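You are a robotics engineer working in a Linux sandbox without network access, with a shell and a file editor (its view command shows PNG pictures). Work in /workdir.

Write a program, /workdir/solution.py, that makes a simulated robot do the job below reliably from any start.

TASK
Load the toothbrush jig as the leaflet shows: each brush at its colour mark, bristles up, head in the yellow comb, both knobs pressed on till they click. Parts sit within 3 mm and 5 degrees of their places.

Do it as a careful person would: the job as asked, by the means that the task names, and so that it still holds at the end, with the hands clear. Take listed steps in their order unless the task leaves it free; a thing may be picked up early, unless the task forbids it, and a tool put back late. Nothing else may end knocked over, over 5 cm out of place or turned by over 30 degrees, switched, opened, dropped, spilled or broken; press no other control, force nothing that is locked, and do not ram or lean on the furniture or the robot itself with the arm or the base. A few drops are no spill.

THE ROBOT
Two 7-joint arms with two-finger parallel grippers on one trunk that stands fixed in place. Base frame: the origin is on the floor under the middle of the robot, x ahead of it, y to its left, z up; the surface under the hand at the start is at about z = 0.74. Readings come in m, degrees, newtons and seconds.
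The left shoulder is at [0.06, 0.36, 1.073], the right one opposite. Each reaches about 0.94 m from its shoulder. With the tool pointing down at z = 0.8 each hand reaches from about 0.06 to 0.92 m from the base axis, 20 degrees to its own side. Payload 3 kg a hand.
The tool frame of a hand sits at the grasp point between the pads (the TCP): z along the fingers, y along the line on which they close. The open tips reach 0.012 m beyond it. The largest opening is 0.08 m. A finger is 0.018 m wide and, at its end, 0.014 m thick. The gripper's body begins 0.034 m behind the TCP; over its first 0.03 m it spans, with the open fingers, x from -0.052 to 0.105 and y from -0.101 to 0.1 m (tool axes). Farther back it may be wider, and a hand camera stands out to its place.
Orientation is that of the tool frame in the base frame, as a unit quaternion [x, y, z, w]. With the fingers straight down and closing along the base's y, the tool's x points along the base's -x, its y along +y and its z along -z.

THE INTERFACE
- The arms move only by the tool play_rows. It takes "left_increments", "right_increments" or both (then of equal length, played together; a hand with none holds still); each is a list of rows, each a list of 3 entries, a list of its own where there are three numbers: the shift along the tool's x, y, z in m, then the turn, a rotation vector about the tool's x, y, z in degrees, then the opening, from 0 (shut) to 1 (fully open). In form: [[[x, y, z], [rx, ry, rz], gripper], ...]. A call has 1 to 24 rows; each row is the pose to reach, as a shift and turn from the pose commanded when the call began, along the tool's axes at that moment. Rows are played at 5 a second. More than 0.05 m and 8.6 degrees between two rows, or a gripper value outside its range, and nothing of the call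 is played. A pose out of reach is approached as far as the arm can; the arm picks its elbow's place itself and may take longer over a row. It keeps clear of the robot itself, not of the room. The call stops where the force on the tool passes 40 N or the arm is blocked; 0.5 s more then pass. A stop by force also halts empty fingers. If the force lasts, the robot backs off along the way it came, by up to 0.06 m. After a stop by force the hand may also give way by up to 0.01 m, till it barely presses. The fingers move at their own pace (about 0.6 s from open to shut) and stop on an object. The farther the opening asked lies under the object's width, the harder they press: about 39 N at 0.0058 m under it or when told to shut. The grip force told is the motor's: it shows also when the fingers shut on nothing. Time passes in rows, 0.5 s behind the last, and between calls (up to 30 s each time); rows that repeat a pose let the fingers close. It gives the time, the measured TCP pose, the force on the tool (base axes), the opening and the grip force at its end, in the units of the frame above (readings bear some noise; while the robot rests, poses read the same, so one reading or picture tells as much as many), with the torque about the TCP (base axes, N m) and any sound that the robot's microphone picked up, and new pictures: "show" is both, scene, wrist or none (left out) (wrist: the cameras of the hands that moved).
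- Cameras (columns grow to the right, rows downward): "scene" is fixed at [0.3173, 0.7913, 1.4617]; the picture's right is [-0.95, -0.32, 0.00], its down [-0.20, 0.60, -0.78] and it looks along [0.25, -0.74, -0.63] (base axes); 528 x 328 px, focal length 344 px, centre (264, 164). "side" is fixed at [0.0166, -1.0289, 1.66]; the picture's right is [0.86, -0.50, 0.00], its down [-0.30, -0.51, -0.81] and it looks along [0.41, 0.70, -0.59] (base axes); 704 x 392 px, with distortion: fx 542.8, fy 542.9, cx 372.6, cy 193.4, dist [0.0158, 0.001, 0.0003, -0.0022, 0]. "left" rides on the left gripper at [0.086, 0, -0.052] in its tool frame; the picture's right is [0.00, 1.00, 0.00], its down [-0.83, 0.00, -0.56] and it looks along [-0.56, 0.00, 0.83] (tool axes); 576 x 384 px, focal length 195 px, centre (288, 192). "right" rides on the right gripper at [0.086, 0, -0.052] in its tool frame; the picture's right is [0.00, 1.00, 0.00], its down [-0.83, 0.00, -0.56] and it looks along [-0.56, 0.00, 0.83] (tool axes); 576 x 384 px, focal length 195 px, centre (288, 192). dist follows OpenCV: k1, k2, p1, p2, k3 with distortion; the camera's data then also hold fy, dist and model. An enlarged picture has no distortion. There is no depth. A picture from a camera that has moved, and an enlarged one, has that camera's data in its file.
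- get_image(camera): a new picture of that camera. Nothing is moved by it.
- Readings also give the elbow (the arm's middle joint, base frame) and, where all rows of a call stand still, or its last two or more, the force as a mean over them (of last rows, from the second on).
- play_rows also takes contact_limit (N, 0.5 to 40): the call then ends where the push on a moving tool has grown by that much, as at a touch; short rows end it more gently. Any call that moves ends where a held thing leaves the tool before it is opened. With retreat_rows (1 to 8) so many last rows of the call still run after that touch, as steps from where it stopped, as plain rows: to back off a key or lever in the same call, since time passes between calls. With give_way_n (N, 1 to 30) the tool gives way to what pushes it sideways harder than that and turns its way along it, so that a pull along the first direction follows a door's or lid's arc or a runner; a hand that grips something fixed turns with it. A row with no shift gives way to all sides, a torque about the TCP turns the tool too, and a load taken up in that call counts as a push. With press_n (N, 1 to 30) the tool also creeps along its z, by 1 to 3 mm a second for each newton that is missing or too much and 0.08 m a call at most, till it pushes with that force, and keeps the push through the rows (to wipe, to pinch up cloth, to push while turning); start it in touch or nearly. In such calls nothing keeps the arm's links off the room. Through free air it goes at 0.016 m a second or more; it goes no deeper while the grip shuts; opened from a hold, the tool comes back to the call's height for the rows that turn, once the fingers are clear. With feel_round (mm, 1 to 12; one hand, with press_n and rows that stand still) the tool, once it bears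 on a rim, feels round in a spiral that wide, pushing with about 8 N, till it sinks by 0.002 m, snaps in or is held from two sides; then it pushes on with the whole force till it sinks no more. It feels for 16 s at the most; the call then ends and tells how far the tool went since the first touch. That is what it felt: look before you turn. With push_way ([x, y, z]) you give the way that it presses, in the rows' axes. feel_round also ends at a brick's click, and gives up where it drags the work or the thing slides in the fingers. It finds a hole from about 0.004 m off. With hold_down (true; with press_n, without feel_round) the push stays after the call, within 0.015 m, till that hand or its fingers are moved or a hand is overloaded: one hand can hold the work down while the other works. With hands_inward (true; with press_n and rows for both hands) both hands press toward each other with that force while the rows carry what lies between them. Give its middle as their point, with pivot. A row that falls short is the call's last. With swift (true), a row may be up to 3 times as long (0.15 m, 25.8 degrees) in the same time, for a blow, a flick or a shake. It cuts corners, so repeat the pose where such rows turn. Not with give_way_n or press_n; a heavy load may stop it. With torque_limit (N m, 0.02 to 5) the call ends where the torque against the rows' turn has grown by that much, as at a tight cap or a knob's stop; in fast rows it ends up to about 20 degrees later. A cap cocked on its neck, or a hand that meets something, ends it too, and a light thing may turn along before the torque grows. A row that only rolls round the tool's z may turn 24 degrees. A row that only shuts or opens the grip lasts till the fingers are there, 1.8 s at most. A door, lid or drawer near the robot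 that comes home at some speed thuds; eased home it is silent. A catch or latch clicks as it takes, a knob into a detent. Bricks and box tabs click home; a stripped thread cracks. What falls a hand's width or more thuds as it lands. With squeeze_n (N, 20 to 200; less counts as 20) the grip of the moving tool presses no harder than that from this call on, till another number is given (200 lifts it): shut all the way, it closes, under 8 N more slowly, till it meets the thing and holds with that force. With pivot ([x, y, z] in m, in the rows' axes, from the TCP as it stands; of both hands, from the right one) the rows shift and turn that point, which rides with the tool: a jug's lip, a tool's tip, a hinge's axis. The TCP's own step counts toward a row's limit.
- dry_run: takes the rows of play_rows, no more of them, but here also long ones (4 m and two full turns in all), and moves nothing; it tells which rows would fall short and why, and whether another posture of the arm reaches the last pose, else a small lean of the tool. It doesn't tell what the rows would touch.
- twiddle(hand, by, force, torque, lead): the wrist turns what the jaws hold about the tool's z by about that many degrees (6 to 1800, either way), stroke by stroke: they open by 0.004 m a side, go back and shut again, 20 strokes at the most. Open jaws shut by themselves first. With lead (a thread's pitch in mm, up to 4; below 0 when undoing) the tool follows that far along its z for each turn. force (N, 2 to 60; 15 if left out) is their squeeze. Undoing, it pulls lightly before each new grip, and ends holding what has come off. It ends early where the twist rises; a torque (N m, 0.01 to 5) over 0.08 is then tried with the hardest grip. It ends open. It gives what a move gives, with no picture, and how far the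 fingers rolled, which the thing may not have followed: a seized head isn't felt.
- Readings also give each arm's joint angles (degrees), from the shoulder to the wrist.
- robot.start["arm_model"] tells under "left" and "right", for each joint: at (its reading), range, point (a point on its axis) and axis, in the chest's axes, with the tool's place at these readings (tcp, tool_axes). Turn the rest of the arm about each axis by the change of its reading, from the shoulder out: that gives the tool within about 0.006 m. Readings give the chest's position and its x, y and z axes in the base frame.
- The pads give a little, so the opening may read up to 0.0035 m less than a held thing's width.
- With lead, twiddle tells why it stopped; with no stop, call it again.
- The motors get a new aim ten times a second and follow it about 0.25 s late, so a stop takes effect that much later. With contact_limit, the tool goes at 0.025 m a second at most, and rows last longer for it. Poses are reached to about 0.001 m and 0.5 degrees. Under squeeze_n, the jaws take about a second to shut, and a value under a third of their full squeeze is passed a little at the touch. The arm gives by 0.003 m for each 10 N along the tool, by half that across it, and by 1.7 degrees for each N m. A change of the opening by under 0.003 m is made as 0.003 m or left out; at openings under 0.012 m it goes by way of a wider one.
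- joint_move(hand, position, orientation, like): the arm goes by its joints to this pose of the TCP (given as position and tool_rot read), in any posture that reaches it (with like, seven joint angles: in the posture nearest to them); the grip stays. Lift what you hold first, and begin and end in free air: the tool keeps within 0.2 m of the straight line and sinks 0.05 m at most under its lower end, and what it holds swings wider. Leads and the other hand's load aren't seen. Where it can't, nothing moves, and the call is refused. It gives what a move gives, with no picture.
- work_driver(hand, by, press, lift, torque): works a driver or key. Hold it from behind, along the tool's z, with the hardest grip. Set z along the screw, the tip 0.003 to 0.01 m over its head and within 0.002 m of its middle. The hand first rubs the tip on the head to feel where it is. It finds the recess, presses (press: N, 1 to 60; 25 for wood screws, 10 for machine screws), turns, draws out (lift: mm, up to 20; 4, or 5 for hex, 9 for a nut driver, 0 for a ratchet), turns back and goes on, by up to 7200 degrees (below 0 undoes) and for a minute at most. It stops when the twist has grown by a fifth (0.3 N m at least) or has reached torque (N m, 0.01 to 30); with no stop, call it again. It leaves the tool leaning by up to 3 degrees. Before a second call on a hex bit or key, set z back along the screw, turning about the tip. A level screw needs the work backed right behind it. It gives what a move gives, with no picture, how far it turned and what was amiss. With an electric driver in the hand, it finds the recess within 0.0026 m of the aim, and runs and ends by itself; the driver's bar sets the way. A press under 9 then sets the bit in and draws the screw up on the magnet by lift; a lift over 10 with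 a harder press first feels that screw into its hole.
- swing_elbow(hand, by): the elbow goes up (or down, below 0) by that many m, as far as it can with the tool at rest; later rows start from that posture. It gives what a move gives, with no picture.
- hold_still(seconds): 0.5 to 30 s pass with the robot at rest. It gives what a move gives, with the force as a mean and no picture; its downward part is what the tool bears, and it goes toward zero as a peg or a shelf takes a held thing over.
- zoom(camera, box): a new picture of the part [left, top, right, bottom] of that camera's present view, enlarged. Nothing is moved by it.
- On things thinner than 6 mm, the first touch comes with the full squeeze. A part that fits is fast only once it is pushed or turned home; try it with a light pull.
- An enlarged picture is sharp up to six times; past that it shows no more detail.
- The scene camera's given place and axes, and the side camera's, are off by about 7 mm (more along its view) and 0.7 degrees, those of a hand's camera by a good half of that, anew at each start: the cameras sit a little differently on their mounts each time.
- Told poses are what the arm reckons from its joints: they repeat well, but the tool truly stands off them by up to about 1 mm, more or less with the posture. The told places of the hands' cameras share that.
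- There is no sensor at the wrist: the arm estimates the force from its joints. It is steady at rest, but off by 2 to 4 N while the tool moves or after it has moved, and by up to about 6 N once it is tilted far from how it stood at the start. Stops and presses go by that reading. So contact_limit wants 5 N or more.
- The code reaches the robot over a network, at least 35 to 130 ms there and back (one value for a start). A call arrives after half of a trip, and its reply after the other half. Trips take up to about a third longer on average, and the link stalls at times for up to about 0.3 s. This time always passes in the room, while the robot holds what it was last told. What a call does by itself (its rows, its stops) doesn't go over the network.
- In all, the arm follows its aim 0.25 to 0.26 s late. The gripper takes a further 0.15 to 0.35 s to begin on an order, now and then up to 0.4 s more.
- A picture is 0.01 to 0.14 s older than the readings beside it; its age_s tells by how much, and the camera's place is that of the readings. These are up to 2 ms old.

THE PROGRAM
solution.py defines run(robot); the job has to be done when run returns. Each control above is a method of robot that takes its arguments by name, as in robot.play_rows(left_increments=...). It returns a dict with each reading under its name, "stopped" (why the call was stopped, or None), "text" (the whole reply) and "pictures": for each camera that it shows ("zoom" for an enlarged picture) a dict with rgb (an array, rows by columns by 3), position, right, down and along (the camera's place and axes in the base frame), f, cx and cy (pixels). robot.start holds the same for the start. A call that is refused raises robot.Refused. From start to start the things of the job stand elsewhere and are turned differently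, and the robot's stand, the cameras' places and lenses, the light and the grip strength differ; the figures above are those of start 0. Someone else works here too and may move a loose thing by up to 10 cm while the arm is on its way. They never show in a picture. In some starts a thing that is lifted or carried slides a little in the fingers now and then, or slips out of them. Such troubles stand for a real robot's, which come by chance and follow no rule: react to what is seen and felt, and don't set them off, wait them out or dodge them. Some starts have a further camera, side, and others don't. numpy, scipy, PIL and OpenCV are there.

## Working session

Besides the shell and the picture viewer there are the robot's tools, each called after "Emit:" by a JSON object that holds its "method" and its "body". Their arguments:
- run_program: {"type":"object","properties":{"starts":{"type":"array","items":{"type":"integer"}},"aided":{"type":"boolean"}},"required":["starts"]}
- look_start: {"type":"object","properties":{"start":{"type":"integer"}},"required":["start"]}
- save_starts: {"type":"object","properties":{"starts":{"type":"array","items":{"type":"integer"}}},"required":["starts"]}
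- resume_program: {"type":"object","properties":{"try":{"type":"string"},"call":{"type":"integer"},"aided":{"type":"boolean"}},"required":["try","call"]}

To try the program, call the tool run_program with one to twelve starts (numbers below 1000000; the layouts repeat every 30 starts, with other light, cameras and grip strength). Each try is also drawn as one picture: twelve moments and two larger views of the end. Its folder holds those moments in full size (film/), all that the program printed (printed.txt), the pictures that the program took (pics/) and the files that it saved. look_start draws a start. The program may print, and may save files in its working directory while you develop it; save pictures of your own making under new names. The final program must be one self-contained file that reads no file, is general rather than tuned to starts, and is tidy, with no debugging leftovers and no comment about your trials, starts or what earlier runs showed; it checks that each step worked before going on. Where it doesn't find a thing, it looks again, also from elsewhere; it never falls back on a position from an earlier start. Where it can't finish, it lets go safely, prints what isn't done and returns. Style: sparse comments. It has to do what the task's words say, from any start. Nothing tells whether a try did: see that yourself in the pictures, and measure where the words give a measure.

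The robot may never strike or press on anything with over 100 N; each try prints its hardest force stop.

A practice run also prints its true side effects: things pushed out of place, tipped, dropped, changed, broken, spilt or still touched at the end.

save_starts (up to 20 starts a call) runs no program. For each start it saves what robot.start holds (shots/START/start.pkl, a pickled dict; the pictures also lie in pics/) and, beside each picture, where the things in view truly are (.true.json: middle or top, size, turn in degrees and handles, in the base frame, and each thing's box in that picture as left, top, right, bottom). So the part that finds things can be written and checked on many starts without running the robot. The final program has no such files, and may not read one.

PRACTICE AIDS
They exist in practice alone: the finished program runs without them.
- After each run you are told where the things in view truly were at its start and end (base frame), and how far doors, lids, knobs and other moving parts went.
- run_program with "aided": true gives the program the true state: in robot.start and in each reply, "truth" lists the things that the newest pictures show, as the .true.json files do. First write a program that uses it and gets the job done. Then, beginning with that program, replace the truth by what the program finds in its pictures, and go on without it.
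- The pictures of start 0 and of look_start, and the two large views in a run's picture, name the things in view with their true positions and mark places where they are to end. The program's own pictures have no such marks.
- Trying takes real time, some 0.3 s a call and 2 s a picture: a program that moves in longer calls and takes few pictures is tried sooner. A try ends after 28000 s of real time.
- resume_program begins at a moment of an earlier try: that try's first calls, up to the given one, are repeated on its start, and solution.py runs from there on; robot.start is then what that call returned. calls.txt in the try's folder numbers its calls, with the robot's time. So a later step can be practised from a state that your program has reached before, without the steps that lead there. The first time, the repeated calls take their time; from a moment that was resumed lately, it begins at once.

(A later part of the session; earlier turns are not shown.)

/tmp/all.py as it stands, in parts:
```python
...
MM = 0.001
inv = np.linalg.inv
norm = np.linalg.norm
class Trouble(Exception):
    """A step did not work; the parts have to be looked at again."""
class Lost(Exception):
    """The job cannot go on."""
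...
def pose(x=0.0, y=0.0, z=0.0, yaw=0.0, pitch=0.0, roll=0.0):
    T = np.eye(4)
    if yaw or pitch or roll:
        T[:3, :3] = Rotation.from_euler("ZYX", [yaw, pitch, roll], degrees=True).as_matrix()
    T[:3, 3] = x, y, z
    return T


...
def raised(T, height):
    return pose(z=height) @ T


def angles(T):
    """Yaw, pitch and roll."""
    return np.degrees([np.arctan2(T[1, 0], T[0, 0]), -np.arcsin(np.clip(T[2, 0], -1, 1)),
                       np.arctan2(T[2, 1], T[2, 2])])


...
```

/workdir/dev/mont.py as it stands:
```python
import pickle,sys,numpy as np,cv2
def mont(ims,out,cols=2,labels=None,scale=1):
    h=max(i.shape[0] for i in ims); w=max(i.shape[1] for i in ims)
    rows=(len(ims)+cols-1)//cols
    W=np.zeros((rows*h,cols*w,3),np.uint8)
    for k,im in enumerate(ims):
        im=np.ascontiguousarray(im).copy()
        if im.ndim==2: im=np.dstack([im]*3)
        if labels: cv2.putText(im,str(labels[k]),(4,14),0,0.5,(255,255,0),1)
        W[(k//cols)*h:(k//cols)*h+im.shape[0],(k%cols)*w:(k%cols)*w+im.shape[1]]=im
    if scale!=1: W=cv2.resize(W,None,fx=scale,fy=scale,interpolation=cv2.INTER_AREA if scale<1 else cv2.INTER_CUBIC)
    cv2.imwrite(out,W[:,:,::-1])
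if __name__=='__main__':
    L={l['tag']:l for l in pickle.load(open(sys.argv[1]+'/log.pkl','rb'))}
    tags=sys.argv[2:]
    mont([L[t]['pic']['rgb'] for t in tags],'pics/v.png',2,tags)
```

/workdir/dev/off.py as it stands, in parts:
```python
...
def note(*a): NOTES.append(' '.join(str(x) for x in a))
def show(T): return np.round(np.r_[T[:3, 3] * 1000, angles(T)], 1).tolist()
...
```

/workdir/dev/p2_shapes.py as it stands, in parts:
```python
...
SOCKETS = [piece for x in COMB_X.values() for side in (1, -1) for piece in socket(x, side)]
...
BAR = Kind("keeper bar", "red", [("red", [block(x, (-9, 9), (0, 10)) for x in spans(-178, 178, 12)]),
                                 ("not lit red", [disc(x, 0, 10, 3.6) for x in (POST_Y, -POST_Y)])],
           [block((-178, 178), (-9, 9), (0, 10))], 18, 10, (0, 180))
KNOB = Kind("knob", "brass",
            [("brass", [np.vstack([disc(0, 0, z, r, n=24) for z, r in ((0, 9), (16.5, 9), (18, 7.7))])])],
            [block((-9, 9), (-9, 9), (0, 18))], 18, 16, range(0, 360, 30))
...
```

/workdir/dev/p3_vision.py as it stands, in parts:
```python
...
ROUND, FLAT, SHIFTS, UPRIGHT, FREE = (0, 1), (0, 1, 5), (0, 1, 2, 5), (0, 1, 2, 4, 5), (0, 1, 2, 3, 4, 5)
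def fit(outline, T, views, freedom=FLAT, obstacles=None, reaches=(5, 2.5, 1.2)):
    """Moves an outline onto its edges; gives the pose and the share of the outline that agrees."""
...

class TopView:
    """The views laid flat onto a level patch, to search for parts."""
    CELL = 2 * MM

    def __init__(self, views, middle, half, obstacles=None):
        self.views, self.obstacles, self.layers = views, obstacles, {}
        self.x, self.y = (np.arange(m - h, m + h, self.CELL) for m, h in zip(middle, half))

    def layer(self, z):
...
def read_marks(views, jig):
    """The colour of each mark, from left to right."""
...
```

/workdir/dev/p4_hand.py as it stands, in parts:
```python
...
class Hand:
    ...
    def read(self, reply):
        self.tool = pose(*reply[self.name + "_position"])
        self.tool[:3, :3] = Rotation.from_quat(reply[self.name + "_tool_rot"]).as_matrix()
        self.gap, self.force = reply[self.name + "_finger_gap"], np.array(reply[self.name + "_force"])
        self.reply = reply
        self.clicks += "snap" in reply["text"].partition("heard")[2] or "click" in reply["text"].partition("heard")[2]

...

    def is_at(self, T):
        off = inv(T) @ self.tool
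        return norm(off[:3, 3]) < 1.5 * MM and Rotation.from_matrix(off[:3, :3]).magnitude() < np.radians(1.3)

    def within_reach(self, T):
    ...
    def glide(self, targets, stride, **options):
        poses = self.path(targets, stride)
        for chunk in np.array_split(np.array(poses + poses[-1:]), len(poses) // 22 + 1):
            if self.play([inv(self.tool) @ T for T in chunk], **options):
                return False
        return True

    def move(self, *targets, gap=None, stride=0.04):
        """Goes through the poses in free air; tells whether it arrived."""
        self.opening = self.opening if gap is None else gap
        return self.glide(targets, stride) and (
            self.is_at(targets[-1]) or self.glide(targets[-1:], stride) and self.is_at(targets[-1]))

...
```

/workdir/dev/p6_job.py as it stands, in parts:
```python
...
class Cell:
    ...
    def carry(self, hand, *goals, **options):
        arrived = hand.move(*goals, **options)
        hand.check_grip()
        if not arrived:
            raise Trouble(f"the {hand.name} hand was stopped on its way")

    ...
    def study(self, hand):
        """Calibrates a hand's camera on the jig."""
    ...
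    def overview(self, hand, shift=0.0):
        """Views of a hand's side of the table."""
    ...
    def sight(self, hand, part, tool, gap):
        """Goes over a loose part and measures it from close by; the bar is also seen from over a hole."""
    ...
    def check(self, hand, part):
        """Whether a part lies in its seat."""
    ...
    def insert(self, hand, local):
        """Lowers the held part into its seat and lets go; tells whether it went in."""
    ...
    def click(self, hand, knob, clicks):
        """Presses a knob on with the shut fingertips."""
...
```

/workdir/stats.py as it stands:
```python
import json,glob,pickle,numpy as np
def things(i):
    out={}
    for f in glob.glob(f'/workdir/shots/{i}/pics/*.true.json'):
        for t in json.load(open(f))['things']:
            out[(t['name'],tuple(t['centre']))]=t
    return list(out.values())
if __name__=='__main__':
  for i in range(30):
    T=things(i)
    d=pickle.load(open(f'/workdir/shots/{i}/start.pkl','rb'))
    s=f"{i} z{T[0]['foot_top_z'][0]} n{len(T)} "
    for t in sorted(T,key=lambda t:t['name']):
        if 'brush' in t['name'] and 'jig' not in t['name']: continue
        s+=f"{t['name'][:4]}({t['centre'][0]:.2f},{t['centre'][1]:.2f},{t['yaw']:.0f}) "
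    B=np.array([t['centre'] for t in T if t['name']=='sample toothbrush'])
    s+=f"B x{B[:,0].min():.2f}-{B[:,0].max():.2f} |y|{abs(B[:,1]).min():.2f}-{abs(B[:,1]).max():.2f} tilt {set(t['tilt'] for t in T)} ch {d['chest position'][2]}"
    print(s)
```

```bash
cd /workdir/dev; cat p6_job.py; cat t_a.py devlog.py build.sh sm.sh tr.sh
```

```text
# ---------------------------------------------------------------- the job

HOVER = 55 * MM
TABLE_GUESS = 0.74


class Cell:
    """The two hands and what they know of the table."""

    def __init__(self, robot):
        self.hands = [Hand(robot, "left"), Hand(robot, "right")]
        self.jig, self.marks, self.fixed, self.parts = None, [], [], []

    @property
    def table(self):
        return self.jig[2, 3] - PLATE

    def seated(self, kinds):
        return [part for part in self.parts if part.seat is not None and part.kind in kinds]

    def loose(self, kind):
        return [part for part in self.parts if part.seat is None and part.kind is kind]

    def things(self, *without):
        return [(part.T, part.kind.solid) for part in self.parts if part not in without]

    def room(self, *without):
        return Room(self.table, self.fixed + self.things(*without))

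    def rooms(self, part):
        """What is in the way of taking a part, and of seating it: the fingers fit between the brushes."""
        return self.room(part), self.room(part, *self.seated(BRUSHES.values()))

    def cover(self, *without):
        return Boxes([(self.jig, WALLS + POSTS)] + self.things(*without))

    # Moving about

    def park(self, hand):
        goal = tool_pose(0.48, 0.64 * hand.side, hand.shoulder[2] - 0.12)
        if norm((hand.tool - goal)[:3, 3]) > 0.02:
            rise = hand.within_reach(raised(hand.tool, np.clip(goal[2, 3] - 0.05 - hand.tool[2, 3], 0, 0.12)))
            self.carry(hand, rise, goal)
            hand.unwind()

    def carry(self, hand, *goals, **options):
        arrived = hand.move(*goals, **options)
        hand.check_grip()
        if not arrived:
            raise Trouble(f"the {hand.name} hand was stopped on its way")

    def travel(self, hand, goal, gap=None):
        """Goes to a pose over whatever lies between, with the other hand out of the way."""
        self.park(self.hands[hand is self.hands[0]])
        room, load = self.room(hand.part), hand.part and (hand.part.boxes, inv(hand.hold))
        width = round(max(hand.gap, gap or 0), 3)
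        ends = min(12 * MM, *(room.spare(T, width, load) - 0.5 * MM for T in (hand.tool, goal)))
        for height in self.table + np.array((0, 70, 85, 100, 120, 150, 200)) * MM:
            way = [raised(T, max(0.0, height - T[2, 3])) for T in (hand.tool, goal)]
            if all(room.spare(T, width, load) > ends for T in hand.path(way, 0.012)[len(hand.path(way[:1], 0.012)):]):
                break
        self.carry(hand, *way, goal, gap=gap)
        hand.unwind()

    # Looking

    def find_jig(self):
        hand = self.hands[0]
        self.park(self.hands[1])
        for x, y in ((0.58, 0.08), (0.62, -0.05), (0.6, 0.25), (0.48, 0.05)):
            self.carry(hand, tool_pose(x, y, TABLE_GUESS + 0.26), gap=OPEN)
            view = hand.look()
            jig = spot_jig([view], TABLE_GUESS + PLATE)
            if jig is not None:
                self.jig, agreement = fit([("light", PLATE_RIM), ("not light", SOCKETS)], jig, [view], FLAT, None, (8, 4, 2))
                self.marks = read_marks([view], self.jig)
                note("jig", show(self.jig), agreement, self.marks)
                if agreement > 0.4:
                    return
        raise Lost("the jig was not found")

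    def study(self, hand):
        """Calibrates a hand's camera on the jig."""
        s, (x, y, z), views = hand.side, self.jig[:3, 3], []
        self.park(self.hands[hand is self.hands[0]])
        for extra in (0.0, 0.03):
            for T, ends in ((tool_pose(x - 0.01, y + 0.05 * s, z + 0.15), (1, -1)),
                            (tool_pose(x - 0.05, y + 0.05 * s, z + 0.13, 60 * s), (s,)),
                            (tool_pose(x - 0.08, y + 0.10 * s, z + 0.12, 0, -25), (s,)),
                            (tool_pose(x - 0.05, y + 0.14 * s, z + 0.14, -45 * s, 20), (s,)),
                            (tool_pose(x + 0.05, y + 0.13 * s, z + 0.14, -90 * s), (s, -s))):
                self.carry(hand, hand.within_reach(raised(T, extra)), gap=OPEN)
                views += [hand.look(apply(self.jig, block((-125, 70), (60 * e, 185 * e), (0,)))) for e in ends]
            hand.jig, agreement = calibrate(hand, views, self.jig, jig_outline(self.marks))
            note(hand.name, show(hand.jig), agreement, show(hand.mount))
            if agreement > 0.7:
                hand.doubt = 1.5 * MM
                return views
        raise Lost(f"the {hand.name} camera could not be calibrated")

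    def overview(self, hand, shift=0.0):
        """Views of a hand's side of the table."""
        s, (x, y, z), views = hand.side, self.jig[:3, 3] + (shift, shift * hand.side, shift), []
        self.park(self.hands[hand is self.hands[0]])
        for T in (tool_pose(x + 0.05, y + 0.13 * s, z + 0.14, -90 * s), tool_pose(x + 0.06, y + 0.28 * s, z + 0.25),
                  tool_pose(x - 0.22, y + 0.2 * s, z + 0.25)):
            T = hand.within_reach(T)
            self.carry(hand, hand.within_reach(raised(hand.tool, max(0.0, z + 0.13 - hand.tool[2, 3]))), T, gap=OPEN)
            views.append(hand.look())
        return views

    def take_stock(self, views):
        """Finds the parts that are not in the jig yet."""
        self.parts = [part for part in self.parts if part.seat is not None]
        top = TopView(views, (0.63, self.jig[1, 3]), (0.4, 0.68), self.cover())
        wanted = [kind for kind, _ in self.steps()]
        for kind in (*COMBS.values(), BAR, *BRUSHES.values(), KNOB):
            count = wanted.count(kind) - len(self.seated([kind]))
            if count:
                found = detect(top, kind, count, self.table, [(self.jig, JIG_SOLID)] + self.things())
                self.parts += [Part(kind, T) for T in found]
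        return len(self.parts) == len(wanted)

    def survey(self, views=None):
        views = views or [view for hand in self.hands for view in self.overview(hand)]
        if not self.take_stock(views):
            self.take_stock(views + [view for hand in self.hands[::-1] for view in self.overview(hand, 0.06)])

    def prepare(self):
        self.find_jig()
        views = []
        for hand in self.hands:
            self.study(hand)
            views += self.overview(hand)
        self.jig = self.hands[0].jig.copy()
        self.jig[:3, 3] = np.mean([hand.jig[:3, 3] for hand in self.hands], 0)
        self.fixed = [(self.jig, JIG_SOLID)]
        leaflet = spot_leaflet(views, self.jig)
        if leaflet is None:
            leaflet = spot_leaflet(views + self.overview(self.hands[1], 0.06), self.jig)
        if leaflet is not None:
            self.fixed.append((leaflet @ LEAFLET_LEAN, LEAFLET))
        self.survey(views)

    def seek(self, part):
        """Looks for a part round the place where it is expected."""
        (x, y), views = part.T[:2, 3], []
        hand = self.hands[int(y < self.jig[1, 3] / 2)]
        for ahead in sorted((-0.13, 0.05), key=lambda d: abs(x + d - hand.tool[0, 3])):
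            self.travel(hand, hand.within_reach(tool_pose(min(x, 0.8) + ahead, y, self.table + 0.22)), OPEN)
            views.append(hand.look())
        top = TopView(views, (x, y), (part.kind.half + 0.08,) * 2, self.cover(part))
        found = detect(top, part.kind, 1, self.table, [(self.jig, JIG_SOLID)] + self.things(part))
        if not found:
            raise Trouble(f"the {part.kind.name} is not where it should be")
        part.T = found[0]

    def sight(self, hand, part, tool, gap):
        """Goes over a loose part and measures it from close by; the bar is also seen from over a hole."""
        views, over = [], raised(tool, HOVER)
        if part.kind is BAR:
            way = part.T[:3, 0] * np.sign(part.T[:3, 0] @ tool[:3, 0])
            for T in (pose(*way * shift) @ over for shift in (0.11, 0.08, -0.13, -0.09)):
                if not views and self.room().approach(hand, T, gap) >= 0:
                    self.travel(hand, T, gap)
                    views.append(hand.look(apply(part.T, BAR.corners)))
        self.travel(hand, over, gap)
        views.append(hand.look(apply(part.T, part.kind.corners)))
        part.T[2, 3] = hand.jig[2, 3] - PLATE
        T, agreement = fit(part.kind.outline, part.T, views, ROUND if part.kind is KNOB else FLAT, self.cover(part),
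                           (10, 5, 2.5, 1.2))
        note("sight", part.kind.name, round(agreement, 2), show(T), show(inv(part.T) @ T))
        if agreement < 0.6:
            raise Trouble(f"the {part.kind.name} is not where it was")
        part.T = T

    def gauge(self, hand):
        """Measures how the part sits in the hand, as far as the camera can tell; gives the view."""
        kind, T = hand.part.kind, hand.tool @ inv(hand.hold)
        view = hand.look()
        if kind is not KNOB:
            S, agreement = fit(kind.outline, T, [view], UPRIGHT[kind is BAR:], None, (7, 3, 1.5, 1))
            note("gauge", kind.name, round(agreement, 2), show(inv(T) @ S))
            T, hand.hold = S, inv(S) @ hand.tool
        view.own.append((T, kind.solid))
        return view

    def aim(self, hand, local, height, offset=None):
        """Measures the jig and the held part from this posture; gives the part's seat."""
        views = []
        if offset is not None:
            self.travel(hand, hand.within_reach(pose(*offset) @ raised(hand.jig @ local @ hand.hold, height)))
            views.append(self.gauge(hand))
        self.travel(hand, raised(hand.jig @ local @ hand.hold, height))
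        views.append(self.gauge(hand))
        combs = self.seated(COMBS.values()) if hand.part.kind in BRUSHES.values() else []
        outline = jig_outline(self.marks) + [(shade, [apply(comb.seat, piece) for piece in pieces])
                                             for comb in combs for shade, pieces in comb.kind.outline[:1]]
        jig, agreement = fit(outline, hand.jig, views, FLAT if offset is None else SHIFTS, self.cover(hand.part, *combs),
                             (2.5, 1.2))
        note("aim", round(agreement, 2), show(inv(hand.jig) @ jig))
        return (jig if agreement > 0.5 else hand.jig) @ local

    def check(self, hand, part):
        """Whether a part lies in its seat."""
        view = hand.look(apply(part.T, part.kind.corners))
        S, agreement = fit(part.kind.outline, part.T, [view], (0, 1, 2) if part.kind is KNOB else UPRIGHT[part.kind is BAR:],
                           None, (5, 2.5, 1.2))
        off = inv(part.T) @ S
        note("check", part.kind.name, round(agreement, 2), show(off))
        return agreement > 0.55 and (np.abs(off[:3, 3]) < 3.5 * MM).all() and (np.abs(angles(off)) < 2).all()

    # Handling

    def pick(self, hand, part, grasp):
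        self.sight(hand, part, part.T @ grasp.approach, grasp.gap + 0.02)
        goal = part.T @ grasp.approach
        self.carry(hand, raised(goal, part.kind.top + 4 * MM), gap=grasp.gap)
        if hand.touch(goal, 7) and hand.tool[2, 3] > goal[2, 3] + 2.5 * MM:
            raise Trouble(f"the fingers met something beside the {part.kind.name}")
        hand.grip(0.0)
        if abs(hand.gap - part.kind.width) > 5 * MM:
            raise Trouble(f"the {part.kind.name} was not gripped")
        x, _, z = apply(inv(goal), hand.tool[:3, 3])
        hand.part, hand.hold = part, grasp.hold @ pose(x, 0, z)
        self.carry(hand, raised(hand.tool, 0.04), stride=0.015)

    def lower(self, hand, T, height):
        """Lowers the held part from this height until it touches; gives how far it stays above T."""
        self.carry(hand, raised(T @ hand.hold, height), stride=0.015)
        hand.touch(raised(T @ hand.hold, -1.5 * MM))
        return hand.height(T)

    def wiggle(self, hand, seat, along, across):
        """Feels for the seat along a small rectangle, with a light push."""
        loop = [(1, -1), (1, -1 / 3), (1, 1 / 3), (1, 1), (-1, 1), (-1, 1 / 3), (-1, -1 / 3), (-1, -1)]
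        hand.press(4, [seat[:3, :3] @ (x * along * MM, y * across * MM, 0) for x, y in loop * 2 + [(0, 0)] * 3])
        return hand.height(seat)

    def release(self, hand, T, slack=5 * MM):
        hand.part.T, hand.part = T, None
        hand.grip(hand.gap + 2 * slack)
        self.carry(hand, raised(hand.tool, 0.025), stride=0.012)
        self.carry(hand, raised(hand.tool, HOVER - 0.025), gap=0.045)

    def put_down(self, hand, T):
        self.gauge(hand)
        self.travel(hand, raised(T @ hand.hold, 0.04))
        self.gauge(hand)
        if self.lower(hand, T, 10 * MM) > 5 * MM:
            raise Trouble(f"something lies under the {hand.part.kind.name}")
        self.release(hand, T)

    def drag(self, hand, part, tool, shift):
        local = inv(part.T) @ tool
        self.sight(hand, part, tool, 0.04)
        tool = part.T @ local
        self.carry(hand, raised(tool, 8 * MM), gap=0.0)
        hand.touch(raised(tool, -4 * MM))
        hand.press(5, np.linspace((0, 0, 0), shift, int(norm(shift) / (6 * MM)) + 2)[1:])
        self.carry(hand, raised(hand.tool, HOVER), gap=0.05)
        part.T = pose(*shift * 0.9) @ part.T
        self.seek(part)

    def insert(self, hand, local):
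        """Lowers the held part into its seat and lets go; tells whether it went in."""
        kind, back = hand.part.kind, (hand.jig @ local @ hand.hold)[:3, 0]
        if kind is KNOB:
            seat = self.aim(hand, local, 24 * MM, (0, 0, 0.04))
            if self.lower(hand, seat, 18 * MM) > 7 * MM:
                hand.press(8, feel_round=4)
            home = hand.height(seat) < 7 * MM
        elif kind is BAR:
            seat = self.aim(hand, local, 36 * MM, back * 0.11 + (0, 0, 0.025))
            home = self.lower(hand, seat, 29 * MM) < 5 * MM
            for along in (0.7, 2, 3.2):
                home = home or self.wiggle(hand, seat, along, 2) < 5 * MM
        elif kind in COMBS.values():
            seat = self.aim(hand, local, 16 * MM, back * 0.09 + hand.jig[:3, :3] @ (-0.8 * local[0, 3], 0, 0.052))
            home = self.lower(hand, seat, 11 * MM) < 1.8 * MM
            for size in (1.3, 1.8, 2.5):
                home = home or self.wiggle(hand, seat, size, 1.5 * size) < 2.2 * MM
        else:
            seat = self.aim(hand, local, 22 * MM)
            home = self.lower(hand, seat, 13 * MM) < 2.5 * MM
        if home:
            self.release(hand, seat, 1.8 * MM if kind in BRUSHES.values() else 4 * MM)
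        else:
            self.carry(hand, raised(hand.tool, 0.025), stride=0.012)
        return home

    def click(self, hand, knob, clicks):
        """Presses a knob on with the shut fingertips."""
        yaw = hand.split(hand.tool)[3]
        top = tool_pose(*apply(knob.T, (0, 0, KNOB.top + 12 * MM)), yaw)
        self.carry(hand, raised(top, 0.03), gap=0.0)
        self.carry(hand, raised(top, 7 * MM), stride=0.012)
        hand.touch(raised(top, -2 * MM))
        for force in (18, 25, 30):
            if hand.clicks == clicks:
                hand.press(force)
        self.carry(hand, raised(top, 0.02), stride=0.01)
        self.carry(hand, raised(top, 0.04), gap=0.045)
        if hand.clicks == clicks:
            raise Trouble("the knob did not click")

    def fit_in(self, hand, part, grasp, target):
        local, clicks = inv(self.jig) @ target, hand.clicks
        self.pick(hand, part, grasp)
        if not (self.insert(hand, local) or self.insert(hand, local)):
            raise Trouble(f"the {part.kind.name} did not go in")
        if part.kind is KNOB:
            self.click(hand, part, clicks)
        if not self.check(hand, part):
            raise Trouble(f"the {part.kind.name} does not lie in its seat")
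        part.seat = local

    def advance(self, parts, seat):
        """Seats one of the parts and says so, or brings one to where it can be taken."""
        for part in parts:
            plan = plan_direct(self.hands, *self.rooms(part), part, seat)
            if plan:
                _, hand, grasp, target = plan
                note("direct", part.kind.name, hand.name, grasp.along, grasp.pitch, grasp.roll, grasp.gap)
                self.fit_in(hand, part, grasp, target)
                return True
        for part in parts:
            plan = plan_relay(self.hands, *self.rooms(part), part, seat)
            if plan:
                hand, grasp, stop = plan
                note("relay", part.kind.name, hand.name, grasp.along, grasp.pitch, grasp.roll, grasp.gap, show(stop))
                self.pick(hand, part, grasp)
                self.put_down(hand, stop)
                return False
        for part in parts:
            plan = plan_drag(self.hands, self.room(part), part)
            if plan:
                hand, tool, shift = plan
                note("drag", part.kind.name, hand.name, show(tool), shift)
                self.drag(hand, part, tool, shift)
                return False
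        raise Trouble("no part for this place is within reach")

    def clear(self, seat):
        """Frees both hands and takes them off the work."""
        for hand in self.hands:
            if hand.part:
                hand.move(raised(hand.tool, 0.04), stride=0.015)
                hand.part.T = hand.tool @ inv(hand.hold)
                stop = plan_stop(self.hands, *self.rooms(hand.part), hand.part, seat, hand, hand.hold)
                if stop is None:
                    raise Lost(f"there is no room to lay the {hand.part.kind.name} down")
                self.put_down(hand, stop)
            elif hand.tool[2, 3] < self.table + 0.09:
                hand.grip(hand.gap + 4 * MM)
                hand.move(raised(hand.tool, HOVER), stride=0.015)

    def load(self, kind, local):
        seat, troubled = self.jig @ local, False
        TAG[0] = kind.name
        for _ in range(12):
            try:
                if troubled:
                    self.clear(seat)
                    self.survey()
                    troubled = False
                parts = sorted(self.loose(kind), key=lambda part: norm((part.T - seat)[:3, 3]) if kind is KNOB else -part.T[1, 3])
                if self.advance(parts, seat):
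                    return
            except Trouble as trouble:
                print(trouble)
                troubled = True
        raise Lost(f"the {kind.name} could not be seated")

    def steps(self):
        yield from ((COMBS[colour], pose(COMB_X[colour] * MM, yaw=90)) for colour in COMBS)
        yield from ((BRUSHES[colour], pose(0, y * MM, COMB_FLOOR * MM)) for colour, y in zip(self.marks, SLOTS))
        yield BAR, pose(POST_X * MM, 0, SHOULDER * MM, 90)
        yield from ((KNOB, pose(POST_X * MM, y * MM, SHOULDER * MM + BAR.top)) for y in (POST_Y, -POST_Y))


def run(robot):
    c = Cell(robot); c.prepare(); EXTRA.update({h.name: (h.jig, h.mount) for h in c.hands})
    try:
        for kind, local in c.steps():
            c.load(kind, local)
    except Lost as t:
        print('LOST', t)
        return
    for h in c.hands: c.park(h)


# ---- development only
import pickle, time
VIEWS = []
_view_init = View.__init__
def _logged(self, picture, hand):
    _view_init(self, picture, hand)
    ok, jpg = cv2.imencode('.png', picture['rgb'])
    VIEWS.append(dict(arm=hand.name, tool=self.tool, gap=self.gap, mount=hand.mount.copy(), camera=hand.camera, gains=hand.gains, t=hand.reply.get('time_s'),
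                      pic={k: v for k, v in picture.items() if k != 'rgb'}, png=jpg, tag=TAG[0]))
    self.index = len(VIEWS) - 1; self.t = hand.reply.get('time_s')
TAG = ['']
View.__init__ = _logged
_read = Hand.read
TRACE = []
def _read2(self, reply):
    _read(self, reply)
    extra = [l for l in reply['text'].split('\n') if not l.startswith(('time_s', 'left_', 'right_', 'chest', 'left joints', 'right joints'))]
    if not reply.get('pictures') or not TRACE: TRACE.append(f"{reply['time_s']:.1f} {self.name[0]} {np.round(self.tool[:3,3]*1000,1).tolist()} {np.round(self.split(self.tool)[3:6],1).tolist()} gap {self.gap*1000:.1f} grip {reply[self.name+'_grip_force']} F {self.force.tolist()} M {reply[self.name+'_moment']} q {[round(q) for q in reply[self.name+'_joint angles']]} v{len(VIEWS)} {' | '.join(extra)}")
Hand.read = _read2
_print = print
def print(*a):
    s = ' '.join(str(x) for x in a); TRACE.append('## ' + s); _print(s)
def note(*a):
    TRACE.append('#  ' + ' '.join(str(np.round(x, 4).tolist()) if isinstance(x, (np.ndarray, np.floating)) else str(x) for x in a))
def show(T):
    return np.round(np.r_[T[:3, 3] * 1000, angles(T)], 2).tolist()
EXTRA = {}
_run = run
def run(robot):
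    t0 = time.time()
    try:
        _run(robot)
    finally:
        _print('real', round(time.time() - t0), 'cpu', round(time.process_time()))
        pickle.dump((VIEWS, EXTRA), open('views.pkl', 'wb'))
        open('trace.txt', 'w').write('\n'.join(TRACE))
FITS = []
_fit = fit
def fit(outline, T, views, freedom=FLAT, obstacles=None, reaches=(5, 2.5, 1.2)):
    S, a = _fit(outline, T, views, freedom, obstacles, reaches)
    kind = [k.name for k in [*BRUSHES.values(), *COMBS.values(), BAR, KNOB] if k.outline is outline]
    FITS.append(dict(kind=kind[0] if kind else 'jig', T=T.copy(), S=S.copy(), a=a, views=[v.index for v in views], freedom=freedom, outline=None if kind else outline, own=[list(v.own) for v in views], t=views[-1].t,
                     obstacles=None if obstacles is None else vars(obstacles), reaches=reaches))
    return S, a
EXTRA['fits'] = FITS
#!/bin/bash
# build.sh [test.py] : development build with logging
cd /workdir/dev; cat p[0-9]*.py $1 devlog.py > ../solution.py; python3 -m py_compile ../solution.py
#!/bin/bash
# sm.sh run [filter] : notes, one line per action
grep '^#' /workdir/runs/$1/trace.txt | grep -v '^#  err' | sed -n '/^#  \(direct\|relay\|drag\)/,$p' | sed 's/, /,/g; s/-0\.0\b/0/g; s/^#  //' | awk '{ if ($1=="direct"||$1=="relay"||$1=="drag") printf "\n"; printf "%s | ", $0 }' | sed -E 's/ brush//g; s/sight [a-z]* *[a-z]* ([0-9.]*) \[[^]]*\]/S \1/g; s/(gauge|check) [a-z]+( comb| bar)? /\1 /g; s/(\.[0-9])[0-9]([],])/\1\2/g; s/(\.[0-9][0-9])[0-9]+/\1/g; s/,0(\.0)?\]/]/g' | grep -E "${2:-.}"; echo
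#!/bin/bash
# tr.sh run from to : trace without joints
awk -v a=$2 -v b=$3 '{ if ($1+0>0) t=$1+0; if (t>=a && t<=b) print }' /workdir/runs/$1/trace.txt | sed -E 's/ q \[[^]]*\]//; s/, /,/g' | cut -c1-${4:-230}
```

View /workdir/start0/pics/000_scene.png

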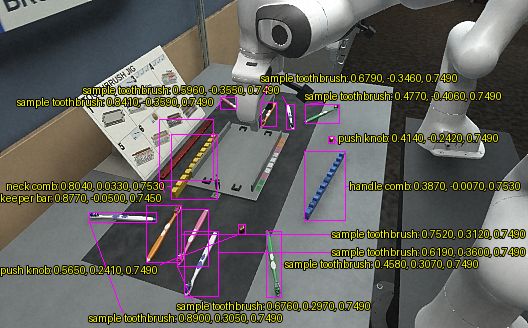

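```bash
cd /workdir; ls; ls runs | tail -5; ls runs/019; ls shots | head -50; cat dev/vf.py dev/vv.py dev/gb.py
```

```text
__pycache__
dev
pics
runs
shots
solution.py
start0
stats.py
017_start0
018_start2
019_start3
020_start4
021_start4
0
1
10
11
12
13
14
15
16
17
18
19
2
20
21
22
23
24
25
26
27
28
29
3
4
5
6
7
8
9
from off import *
V,EX=loadviews('/workdir/runs/'+sys.argv[1])
if len(sys.argv)==2 or not sys.argv[2].isdigit():
    print(' '.join(f"{i}:{f['kind'][:7]}/{len(f['freedom'])}/v{f['views'][-1]}/{f['a']:.2f}" for i,f in fitlist(EX,(sys.argv+[None])[2]) if f['views'][-1]>21 or len(sys.argv)>3))
else:
    ims=[];lab=[]
    for i in map(int,sys.argv[2:]):
        f=EX['fits'][i]; O,vs,ob=fitargs(V,f)
        O=O or jig_outline('green green pink white white white white pink orange orange'.split())
        for v in vs: ims.append(draw(v,O,f['S'],ob,k=1)); lab.append(f"{i} {f['kind']} v{V.index(v)} {f['a']:.2f}")
    mont(ims,'/workdir/pics/v.png',3 if len(ims)>4 else 2,lab)
from off import *
V,EX=loadviews('/workdir/runs/'+sys.argv[1])
ids=list(map(int,sys.argv[2:]))
mont([V[i].rgb for i in ids],'/workdir/pics/v.png',3 if len(ids)>4 else 2,[f'v{i} t{V[i].t}' for i in ids])
from off import *
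for run in sys.argv[1:]:
    V,EX=loadviews('/workdir/runs/'+run); last=None
    for i,f in fitlist(EX,'brush'):
        O,vs,ob=fitargs(V,f)
        if f['reaches'][0]==10:
            S,a=fit(O,f['T'],vs,FLAT,ob,f['reaches']); last=inv(f['S'])@S
        elif f['reaches'][0] in (7,5) and last is not None:
            T=f['T']@last if f['reaches'][0]==7 else f['T']
            S,a=fit(O,T,vs,FLAT,None,(7,3,1.5,1)); S2,a2=fit(O,T,vs,UPRIGHT,None,(7,3,1.5,1))
            print(f['kind'][:3],'G' if f['reaches'][0]==7 else 'C','cap ' if apply(inv(S),vs[0].frame[:3,3])[0]<0 else 'head',round(a,2),*[show(inv(T)@S)[k] for k in (0,1,3)],'/',round(a2,2),*[show(inv(T)@S2)[k] for k in (0,2,4)],end='\n' if f['reaches'][0]==5 else ' || ')
            if f['reaches'][0]==5: last=Nonels: cannot access 'runs/019': No such file or directory
```

```bash
cd /workdir; for r in 017_start0 018_start2 019_start3 020_start4; do echo == $r; grep -n -B3 'stopped on its way' runs/$r/trace.txt | sed 's/, /,/g' | cut -c1-330; done; cat dev/off.py
```

```text
== 017_start0
== 018_start2
271-#  aim 0.76 [0.38,-0.63,0.04,0.03,-0.0,0.0]
272-375.6 l [688.9,218.3,826.6] [-90.0,0.0,0.2] gap 17.5 grip 22.5 F [-2.4,1.8,7.9] M [0.02,0.03,-0.13] q [-4,38,18,105,-17,40,-67] v64 
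273-376.6 l [689.9,217.3,826.5] [-90.0,0.0,-0.2] gap 17.5 grip 22.0 F [-2.5,3.9,14.0] M [0.0,0.13,-0.18] q [-4,38,18,105,-17,40,-66] v64 
274:## the left hand was stopped on its way
== 019_start3
158-#  knob 0.9800000190734863 0.94 [428.64,279.62,740.86,0.0,-0.0,0.0]
159-263.6 r [793.9,-88.6,948.8] [90.3,-0.2,0.3] gap 79.9 grip 0.1 F [-1.0,1.7,3.3] M [-0.31,-0.24,0.24] q [22,54,-2,53,2,73,-71] v47 
160-264.6 r [795.2,-89.3,951.8] [89.8,0.4,-0.2] gap 79.9 grip 0.0 F [-0.3,2.0,2.4] M [-0.26,-0.21,0.06] q [21,54,-2,54,2,72,-70] v47 
161:## the right hand was stopped on its way
--
382-#  gauge white brush 0.84 [0.66,-0.02,0.45,0.06,-0.54,0.0]
383-617.9 l [525.8,351.7,764.1] [-179.9,0.5,5.8] gap 11.8 grip 25.9 F [-1.1,0.1,5.8] M [0.04,0.27,0.04] q [-1,25,2,138,-2,23,-177] v98 
384-618.9 l [525.9,351.7,764.0] [-179.9,0.3,5.8] gap 11.8 grip 25.9 F [0.0,0.0,9.5] M [0.04,0.31,0.05] q [-1,26,2,138,-3,22,-177] v98 
385:## the left hand was stopped on its way
--
423-#  gauge white brush 0.76 [-0.09,-0.05,-0.01,0.06,-0.02,0.0]
424-647.2 l [531.2,351.2,762.6] [-179.5,0.6,16.4] gap 12.0 grip 26.2 F [0.6,0.1,5.8] M [0.15,0.22,0.01] q [-5,29,6,129,-5,39,-175] v108 
425-648.2 l [532.1,351.1,762.6] [-180.0,0.7,16.9] gap 12.0 grip 26.2 F [-0.4,0.5,8.1] M [0.1,0.23,0.05] q [-5,29,6,128,-6,40,-175] v108 
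426:## the left hand was stopped on its way
--
431-#  gauge white brush 0.75 [0.37,0.03,0.13,-0.02,-0.14,-0.0]
432-653.9 l [529.5,351.3,762.0] [-180.0,0.8,19.6] gap 12.0 grip 26.5 F [-1.9,1.5,3.8] M [0.02,0.27,0.22] q [-6,30,7,127,-6,43,-175] v110 
433-654.9 l [529.6,351.2,762.0] [-180.0,0.9,19.5] gap 12.0 grip 25.7 F [-0.1,1.7,7.1] M [0.04,0.28,0.21] q [-6,30,7,127,-6,43,-175] v110 
434:## the left hand was stopped on its way
== 020_start4
"""offline helpers"""
import sys,glob,pickle,types,time,json
sys.path.insert(0,'/workdir/dev'); sys.path.insert(0,'/workdir')
from mont import mont
src=''.join(open(f).read() for f in sorted(glob.glob('/workdir/dev/p[0-9]*.py')))
exec(compile(src,'/tmp/all.py','exec'),globals()); open('/tmp/all.py','w').write(src)
np.set_printoptions(precision=3,suppress=True,linewidth=170)
NOTES=[]
def note(*a): NOTES.append(' '.join(str(x) for x in a))
def show(T): return np.round(np.r_[T[:3, 3] * 1000, angles(T)], 1).tolist()
def fake(mount=None,gains=None):
    return types.SimpleNamespace(mount=np.eye(4) if mount is None else mount,gains=np.ones(3,np.float32) if gains is None else gains,doubt=0.004,tool=np.eye(4),gap=0.08)
def mkview(l,hand):
    T=np.eye(4); T[:3,:3]=Rotation.from_quat(l['q']).as_matrix(); T[:3,3]=l['p']
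    hand.tool=T; hand.gap=l['gap']; v=View(l['pic'],hand); v.tag=l.get('tag'); return v
def draw(view,outline,T,obstacles=None,reach=0.0012,k=1,im=None):
    if im is None: im=cv2.resize(view.rgb,None,fx=k,fy=k,interpolation=cv2.INTER_CUBIC)
    e=view.edges(T,outline,reach,obstacles); px=view.project(apply(T,e.points))[0]; ok=e.agreeing(T)
    for p,o in zip(px,ok): cv2.circle(im,tuple(np.round(((p+0.5)*k-0.5)*8).astype(int)),6,(0,255,0) if o else (255,0,255),-1,shift=3)
    return im
def loadviews(run):
    L,EX=pickle.load(open(run+'/views.pkl','rb')); out=[]
    for l in L:
        h=fake(l['mount'],l['gains']); h.tool=l['tool']; h.gap=l['gap']; h.name=l['arm']; h.camera=l.get('camera',inv(l['tool'])@camera_pose(l['pic'])); h.doubt=0.0015
        if l['arm'] in EX: h.mount=EX[l['arm']][1]
        v=View(dict(l['pic'],rgb=cv2.imdecode(l['png'],1)),h); v.tag=l['tag']; v.t=l['t']; out.append(v)
    return out,EX
from stats import things
def truthkind(t):
    return {'handle comb':COMBS['blue'],'neck comb':COMBS['yellow'],'keeper bar':BAR,'push knob':KNOB}.get(t['name'])
STOCK=[(COMBS['blue'],1),(COMBS['yellow'],1),(BAR,1),(KNOB,2),(BRUSHES['green'],2),(BRUSHES['pink'],2),(BRUSHES['orange'],2),(BRUSHES['white'],4)]

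KINDS={k.name:k for k in [*BRUSHES.values(), *COMBS.values(), BAR, KNOB]}
def unbox(d):
    if d is None: return None
    b=Boxes.__new__(Boxes); b.__dict__.update(d); return b
def fitlist(EX,kind=None):
    return [(i,f) for i,f in enumerate(EX['fits']) if kind is None or kind in f['kind']]
def fitargs(V,f):
    vs=[V[i] for i in f['views']]
    for v,o in zip(vs,f.get('own',[])): v.own=o
    return (KINDS[f['kind']].outline if f['kind'] in KINDS else f.get('outline')),vs,unbox(f['obstacles'])
```

```bash
cd /workdir/dev; python3 - <<'E'
import re
def sub(f,a,b,n=1):
    s=open(f).read(); assert s.count(a)>=1,(f,a); open(f,'w').write(s.replace(a,b) if n==0 else s.replace(a,b,n))
sub('p4_hand.py','''    def is_at(self, T):
        off = inv(T) @ self.tool
        return norm(off[:3, 3]) < 1.5 * MM and Rotation.from_matrix(off[:3, :3]).magnitude() < np.radians(1.3)
''','''    def is_at(self, T, slack=1.0):
        off = inv(T) @ self.tool
        turn = np.degrees(Rotation.from_matrix(off[:3, :3]).magnitude())
        return norm(off[:3, 3]) < 1.5 * MM * slack and turn < 1.3 * slack
''')
sub('p4_hand.py','self.glide(targets[-1:], stride) and self.is_at(targets[-1]))','self.glide(targets[-1:], stride) and self.is_at(targets[-1], 3))')
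sub('p3_vision.py','''class TopView:''','''def fit_level(outline, T, views, obstacles=None, reaches=(5, 2.5, 1.2), freedom=FLAT):
    """Keeps the height and the tilt, unless another height and tilt agree clearly better."""
    plain = fit(outline, T, views, freedom, obstacles, reaches)
    tilted = fit(outline, T, views, sorted({*freedom, 2, 4}), obstacles, reaches)
    return tilted if tilted[1] > plain[1] + 0.07 else plain


class TopView:''')
sub('p6_job.py','''                self.marks = read_marks([view], self.jig)
''','''                self.marks = read_marks([view], fit([("not light", SOCKETS)], self.jig, [view], SHIFTS, None, (4, 2))[0])
''')
sub('p6_job.py','''        views = []
        for hand in self.hands:
            self.study(hand)
            views += self.overview(hand)
''','''        close, views = [], []
        for hand in self.hands:
            close += self.study(hand)
            self.marks = read_marks(close, hand.jig)
            note(self.marks)
            views += self.overview(hand)
''')
sub('p6_job.py','''            S, agreement = fit(kind.outline, T, [view], UPRIGHT[kind is BAR:], None, (7, 3, 1.5, 1))
''','''            S, agreement = fit_level(kind.outline, T, [view], None, (7, 3, 1.5, 1), FLAT[kind is BAR:])
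''')
sub('p6_job.py','''        S, agreement = fit(part.kind.outline, part.T, [view], (0, 1, 2) if part.kind is KNOB else UPRIGHT[part.kind is BAR:],
                           None, (5, 2.5, 1.2))
        off = inv(part.T) @ S
        note("check", part.kind.name, round(agreement, 2), show(off))
        return agreement > 0.55 and (np.abs(off[:3, 3]) < 3.5 * MM).all() and (np.abs(angles(off)) < 2).all()
''','''        if part.kind is KNOB:
            S, agreement = fit(KNOB.outline, part.T, [view], (0, 1, 2))
        else:
            S, agreement = fit_level(part.kind.outline, part.T, [view], freedom=FLAT[part.kind is BAR:])
        off, part.T = inv(part.T) @ S, S
        note("check", part.kind.name, round(agreement, 2), show(off))
        if agreement < 0.55:
            raise Trouble(f"the {part.kind.name} is not where it was put")
        return (np.abs(off[:3, 3]) < np.array((2.2, 2.2, 3.5)) * MM).all() and (np.abs(angles(off)) < 2).all()
''')
sub('p6_job.py','''        self.sight(hand, part, part.T @ grasp.approach, grasp.gap + 0.02)
        goal = part.T @ grasp.approach
        self.carry(hand, raised(goal, part.kind.top + 4 * MM), gap=grasp.gap)
''','''        self.sight(hand, part, part.T @ grasp.approach, grasp.gap + 0.02)
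        self.take(hand, part, grasp.approach, grasp.hold, grasp.gap)

    def take(self, hand, part, approach, hold, gap):
        goal = part.T @ approach
        self.carry(hand, raised(goal, part.kind.top + 4 * MM), gap=gap)
''')
sub('p6_job.py','grasp.hold @ pose(x, 0, z)','hold @ pose(x, 0, z)')
sub('p6_job.py','''        if not (self.insert(hand, local) or self.insert(hand, local)):
            raise Trouble(f"the {part.kind.name} did not go in")
        if part.kind is KNOB:
            self.click(hand, part, clicks)
        if not self.check(hand, part):
            raise Trouble(f"the {part.kind.name} does not lie in its seat")
        part.seat = local
''','''        for again in range(3):
            if again:
                self.take(hand, part, grasp.hold, grasp.hold, part.kind.width + 4 * MM)
            if not (self.insert(hand, local) or self.insert(hand, local)):
                raise Trouble(f"the {part.kind.name} did not go in")
            if part.kind is KNOB:
                self.click(hand, part, clicks)
            if self.check(hand, part) or part.kind is KNOB:
                part.seat = local
                return
        raise Lost(f"the {part.kind.name} does not lie in its seat")
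''')
E
./build.sh t_a.py
```

```text
(no output)
```

Emit:
{"method": "run_program", "body": {"starts": [3]}}

```text
start 3: the program ran to its end; ended at 536 s after 334 calls; force stops 0; side effects: none; picture: runs/022_start3/film.png
truly, at the start (base frame, m): handle comb middle [0.434, 0.065, 0.753], turned 109.0 degrees; neck comb middle [0.815, 0.105, 0.753], turned -92.0 degrees; sample toothbrush middle [0.357, 0.33, 0.749], turned 91.0 degrees; sample toothbrush middle [0.45, -0.22, 0.749], turned 129.0 degrees; sample toothbrush middle [0.678, 0.395, 0.749], turned 96.0 degrees; sample toothbrush middle [0.594, -0.179, 0.749], turned 87.0 degrees; sample toothbrush middle [0.818, 0.405, 0.749], turned 89.0 degrees; sample toothbrush middle [0.725, -0.274, 0.749], turned 89.0 degrees; sample toothbrush middle [0.625, 0.47, 0.749], turned -93.0 degrees; sample toothbrush middle [0.864, -0.209, 0.749], turned -61.0 degrees; sample toothbrush middle [0.66, -0.288, 0.749], turned -104.0 degrees; sample toothbrush middle [0.748, 0.462, 0.749], turned -80.0 degrees; keeper bar middle [0.879, 0.16, 0.745], turned -89.0 degrees; push knob middle [0.428, 0.279, 0.749], turned 134.0 degrees; push knob middle [0.644, -0.108, 0.749], turned 114.0 degrees
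truly, at the end (base frame, m): handle comb middle [0.635, 0.101, 0.763], turned 90.0 degrees; neck comb middle [0.732, 0.101, 0.763], turned -90.0 degrees; sample toothbrush middle [0.683, 0.232, 0.775], turned 0.0 degrees; sample toothbrush middle [0.684, 0.203, 0.775], turned 0.0 degrees; sample toothbrush middle [0.684, 0.174, 0.775], turned 0.0 degrees; sample toothbrush middle [0.684, 0.087, 0.775], turned 0.0 degrees; sample toothbrush middle [0.684, 0.115, 0.775], turned 0.0 degrees; sample toothbrush middle [0.684, 0.058, 0.775], turned 0.0 degrees; sample toothbrush middle [0.684, 0.145, 0.775], turned 0.0 degrees; sample toothbrush middle [0.683, 0.028, 0.775], turned 0.0 degrees; sample toothbrush middle [0.683, -0.03, 0.775], turned 0.0 degrees; sample toothbrush middle [0.683, -0.001, 0.775], turned 0.0 degrees; keeper bar middle [0.689, 0.101, 0.784], turned -90.0 degrees; push knob middle [0.689, 0.266, 0.799], turned 133.0 degrees; push knob middle [0.689, -0.066, 0.799], turned 114.0 degrees
real 422 cpu 35
```

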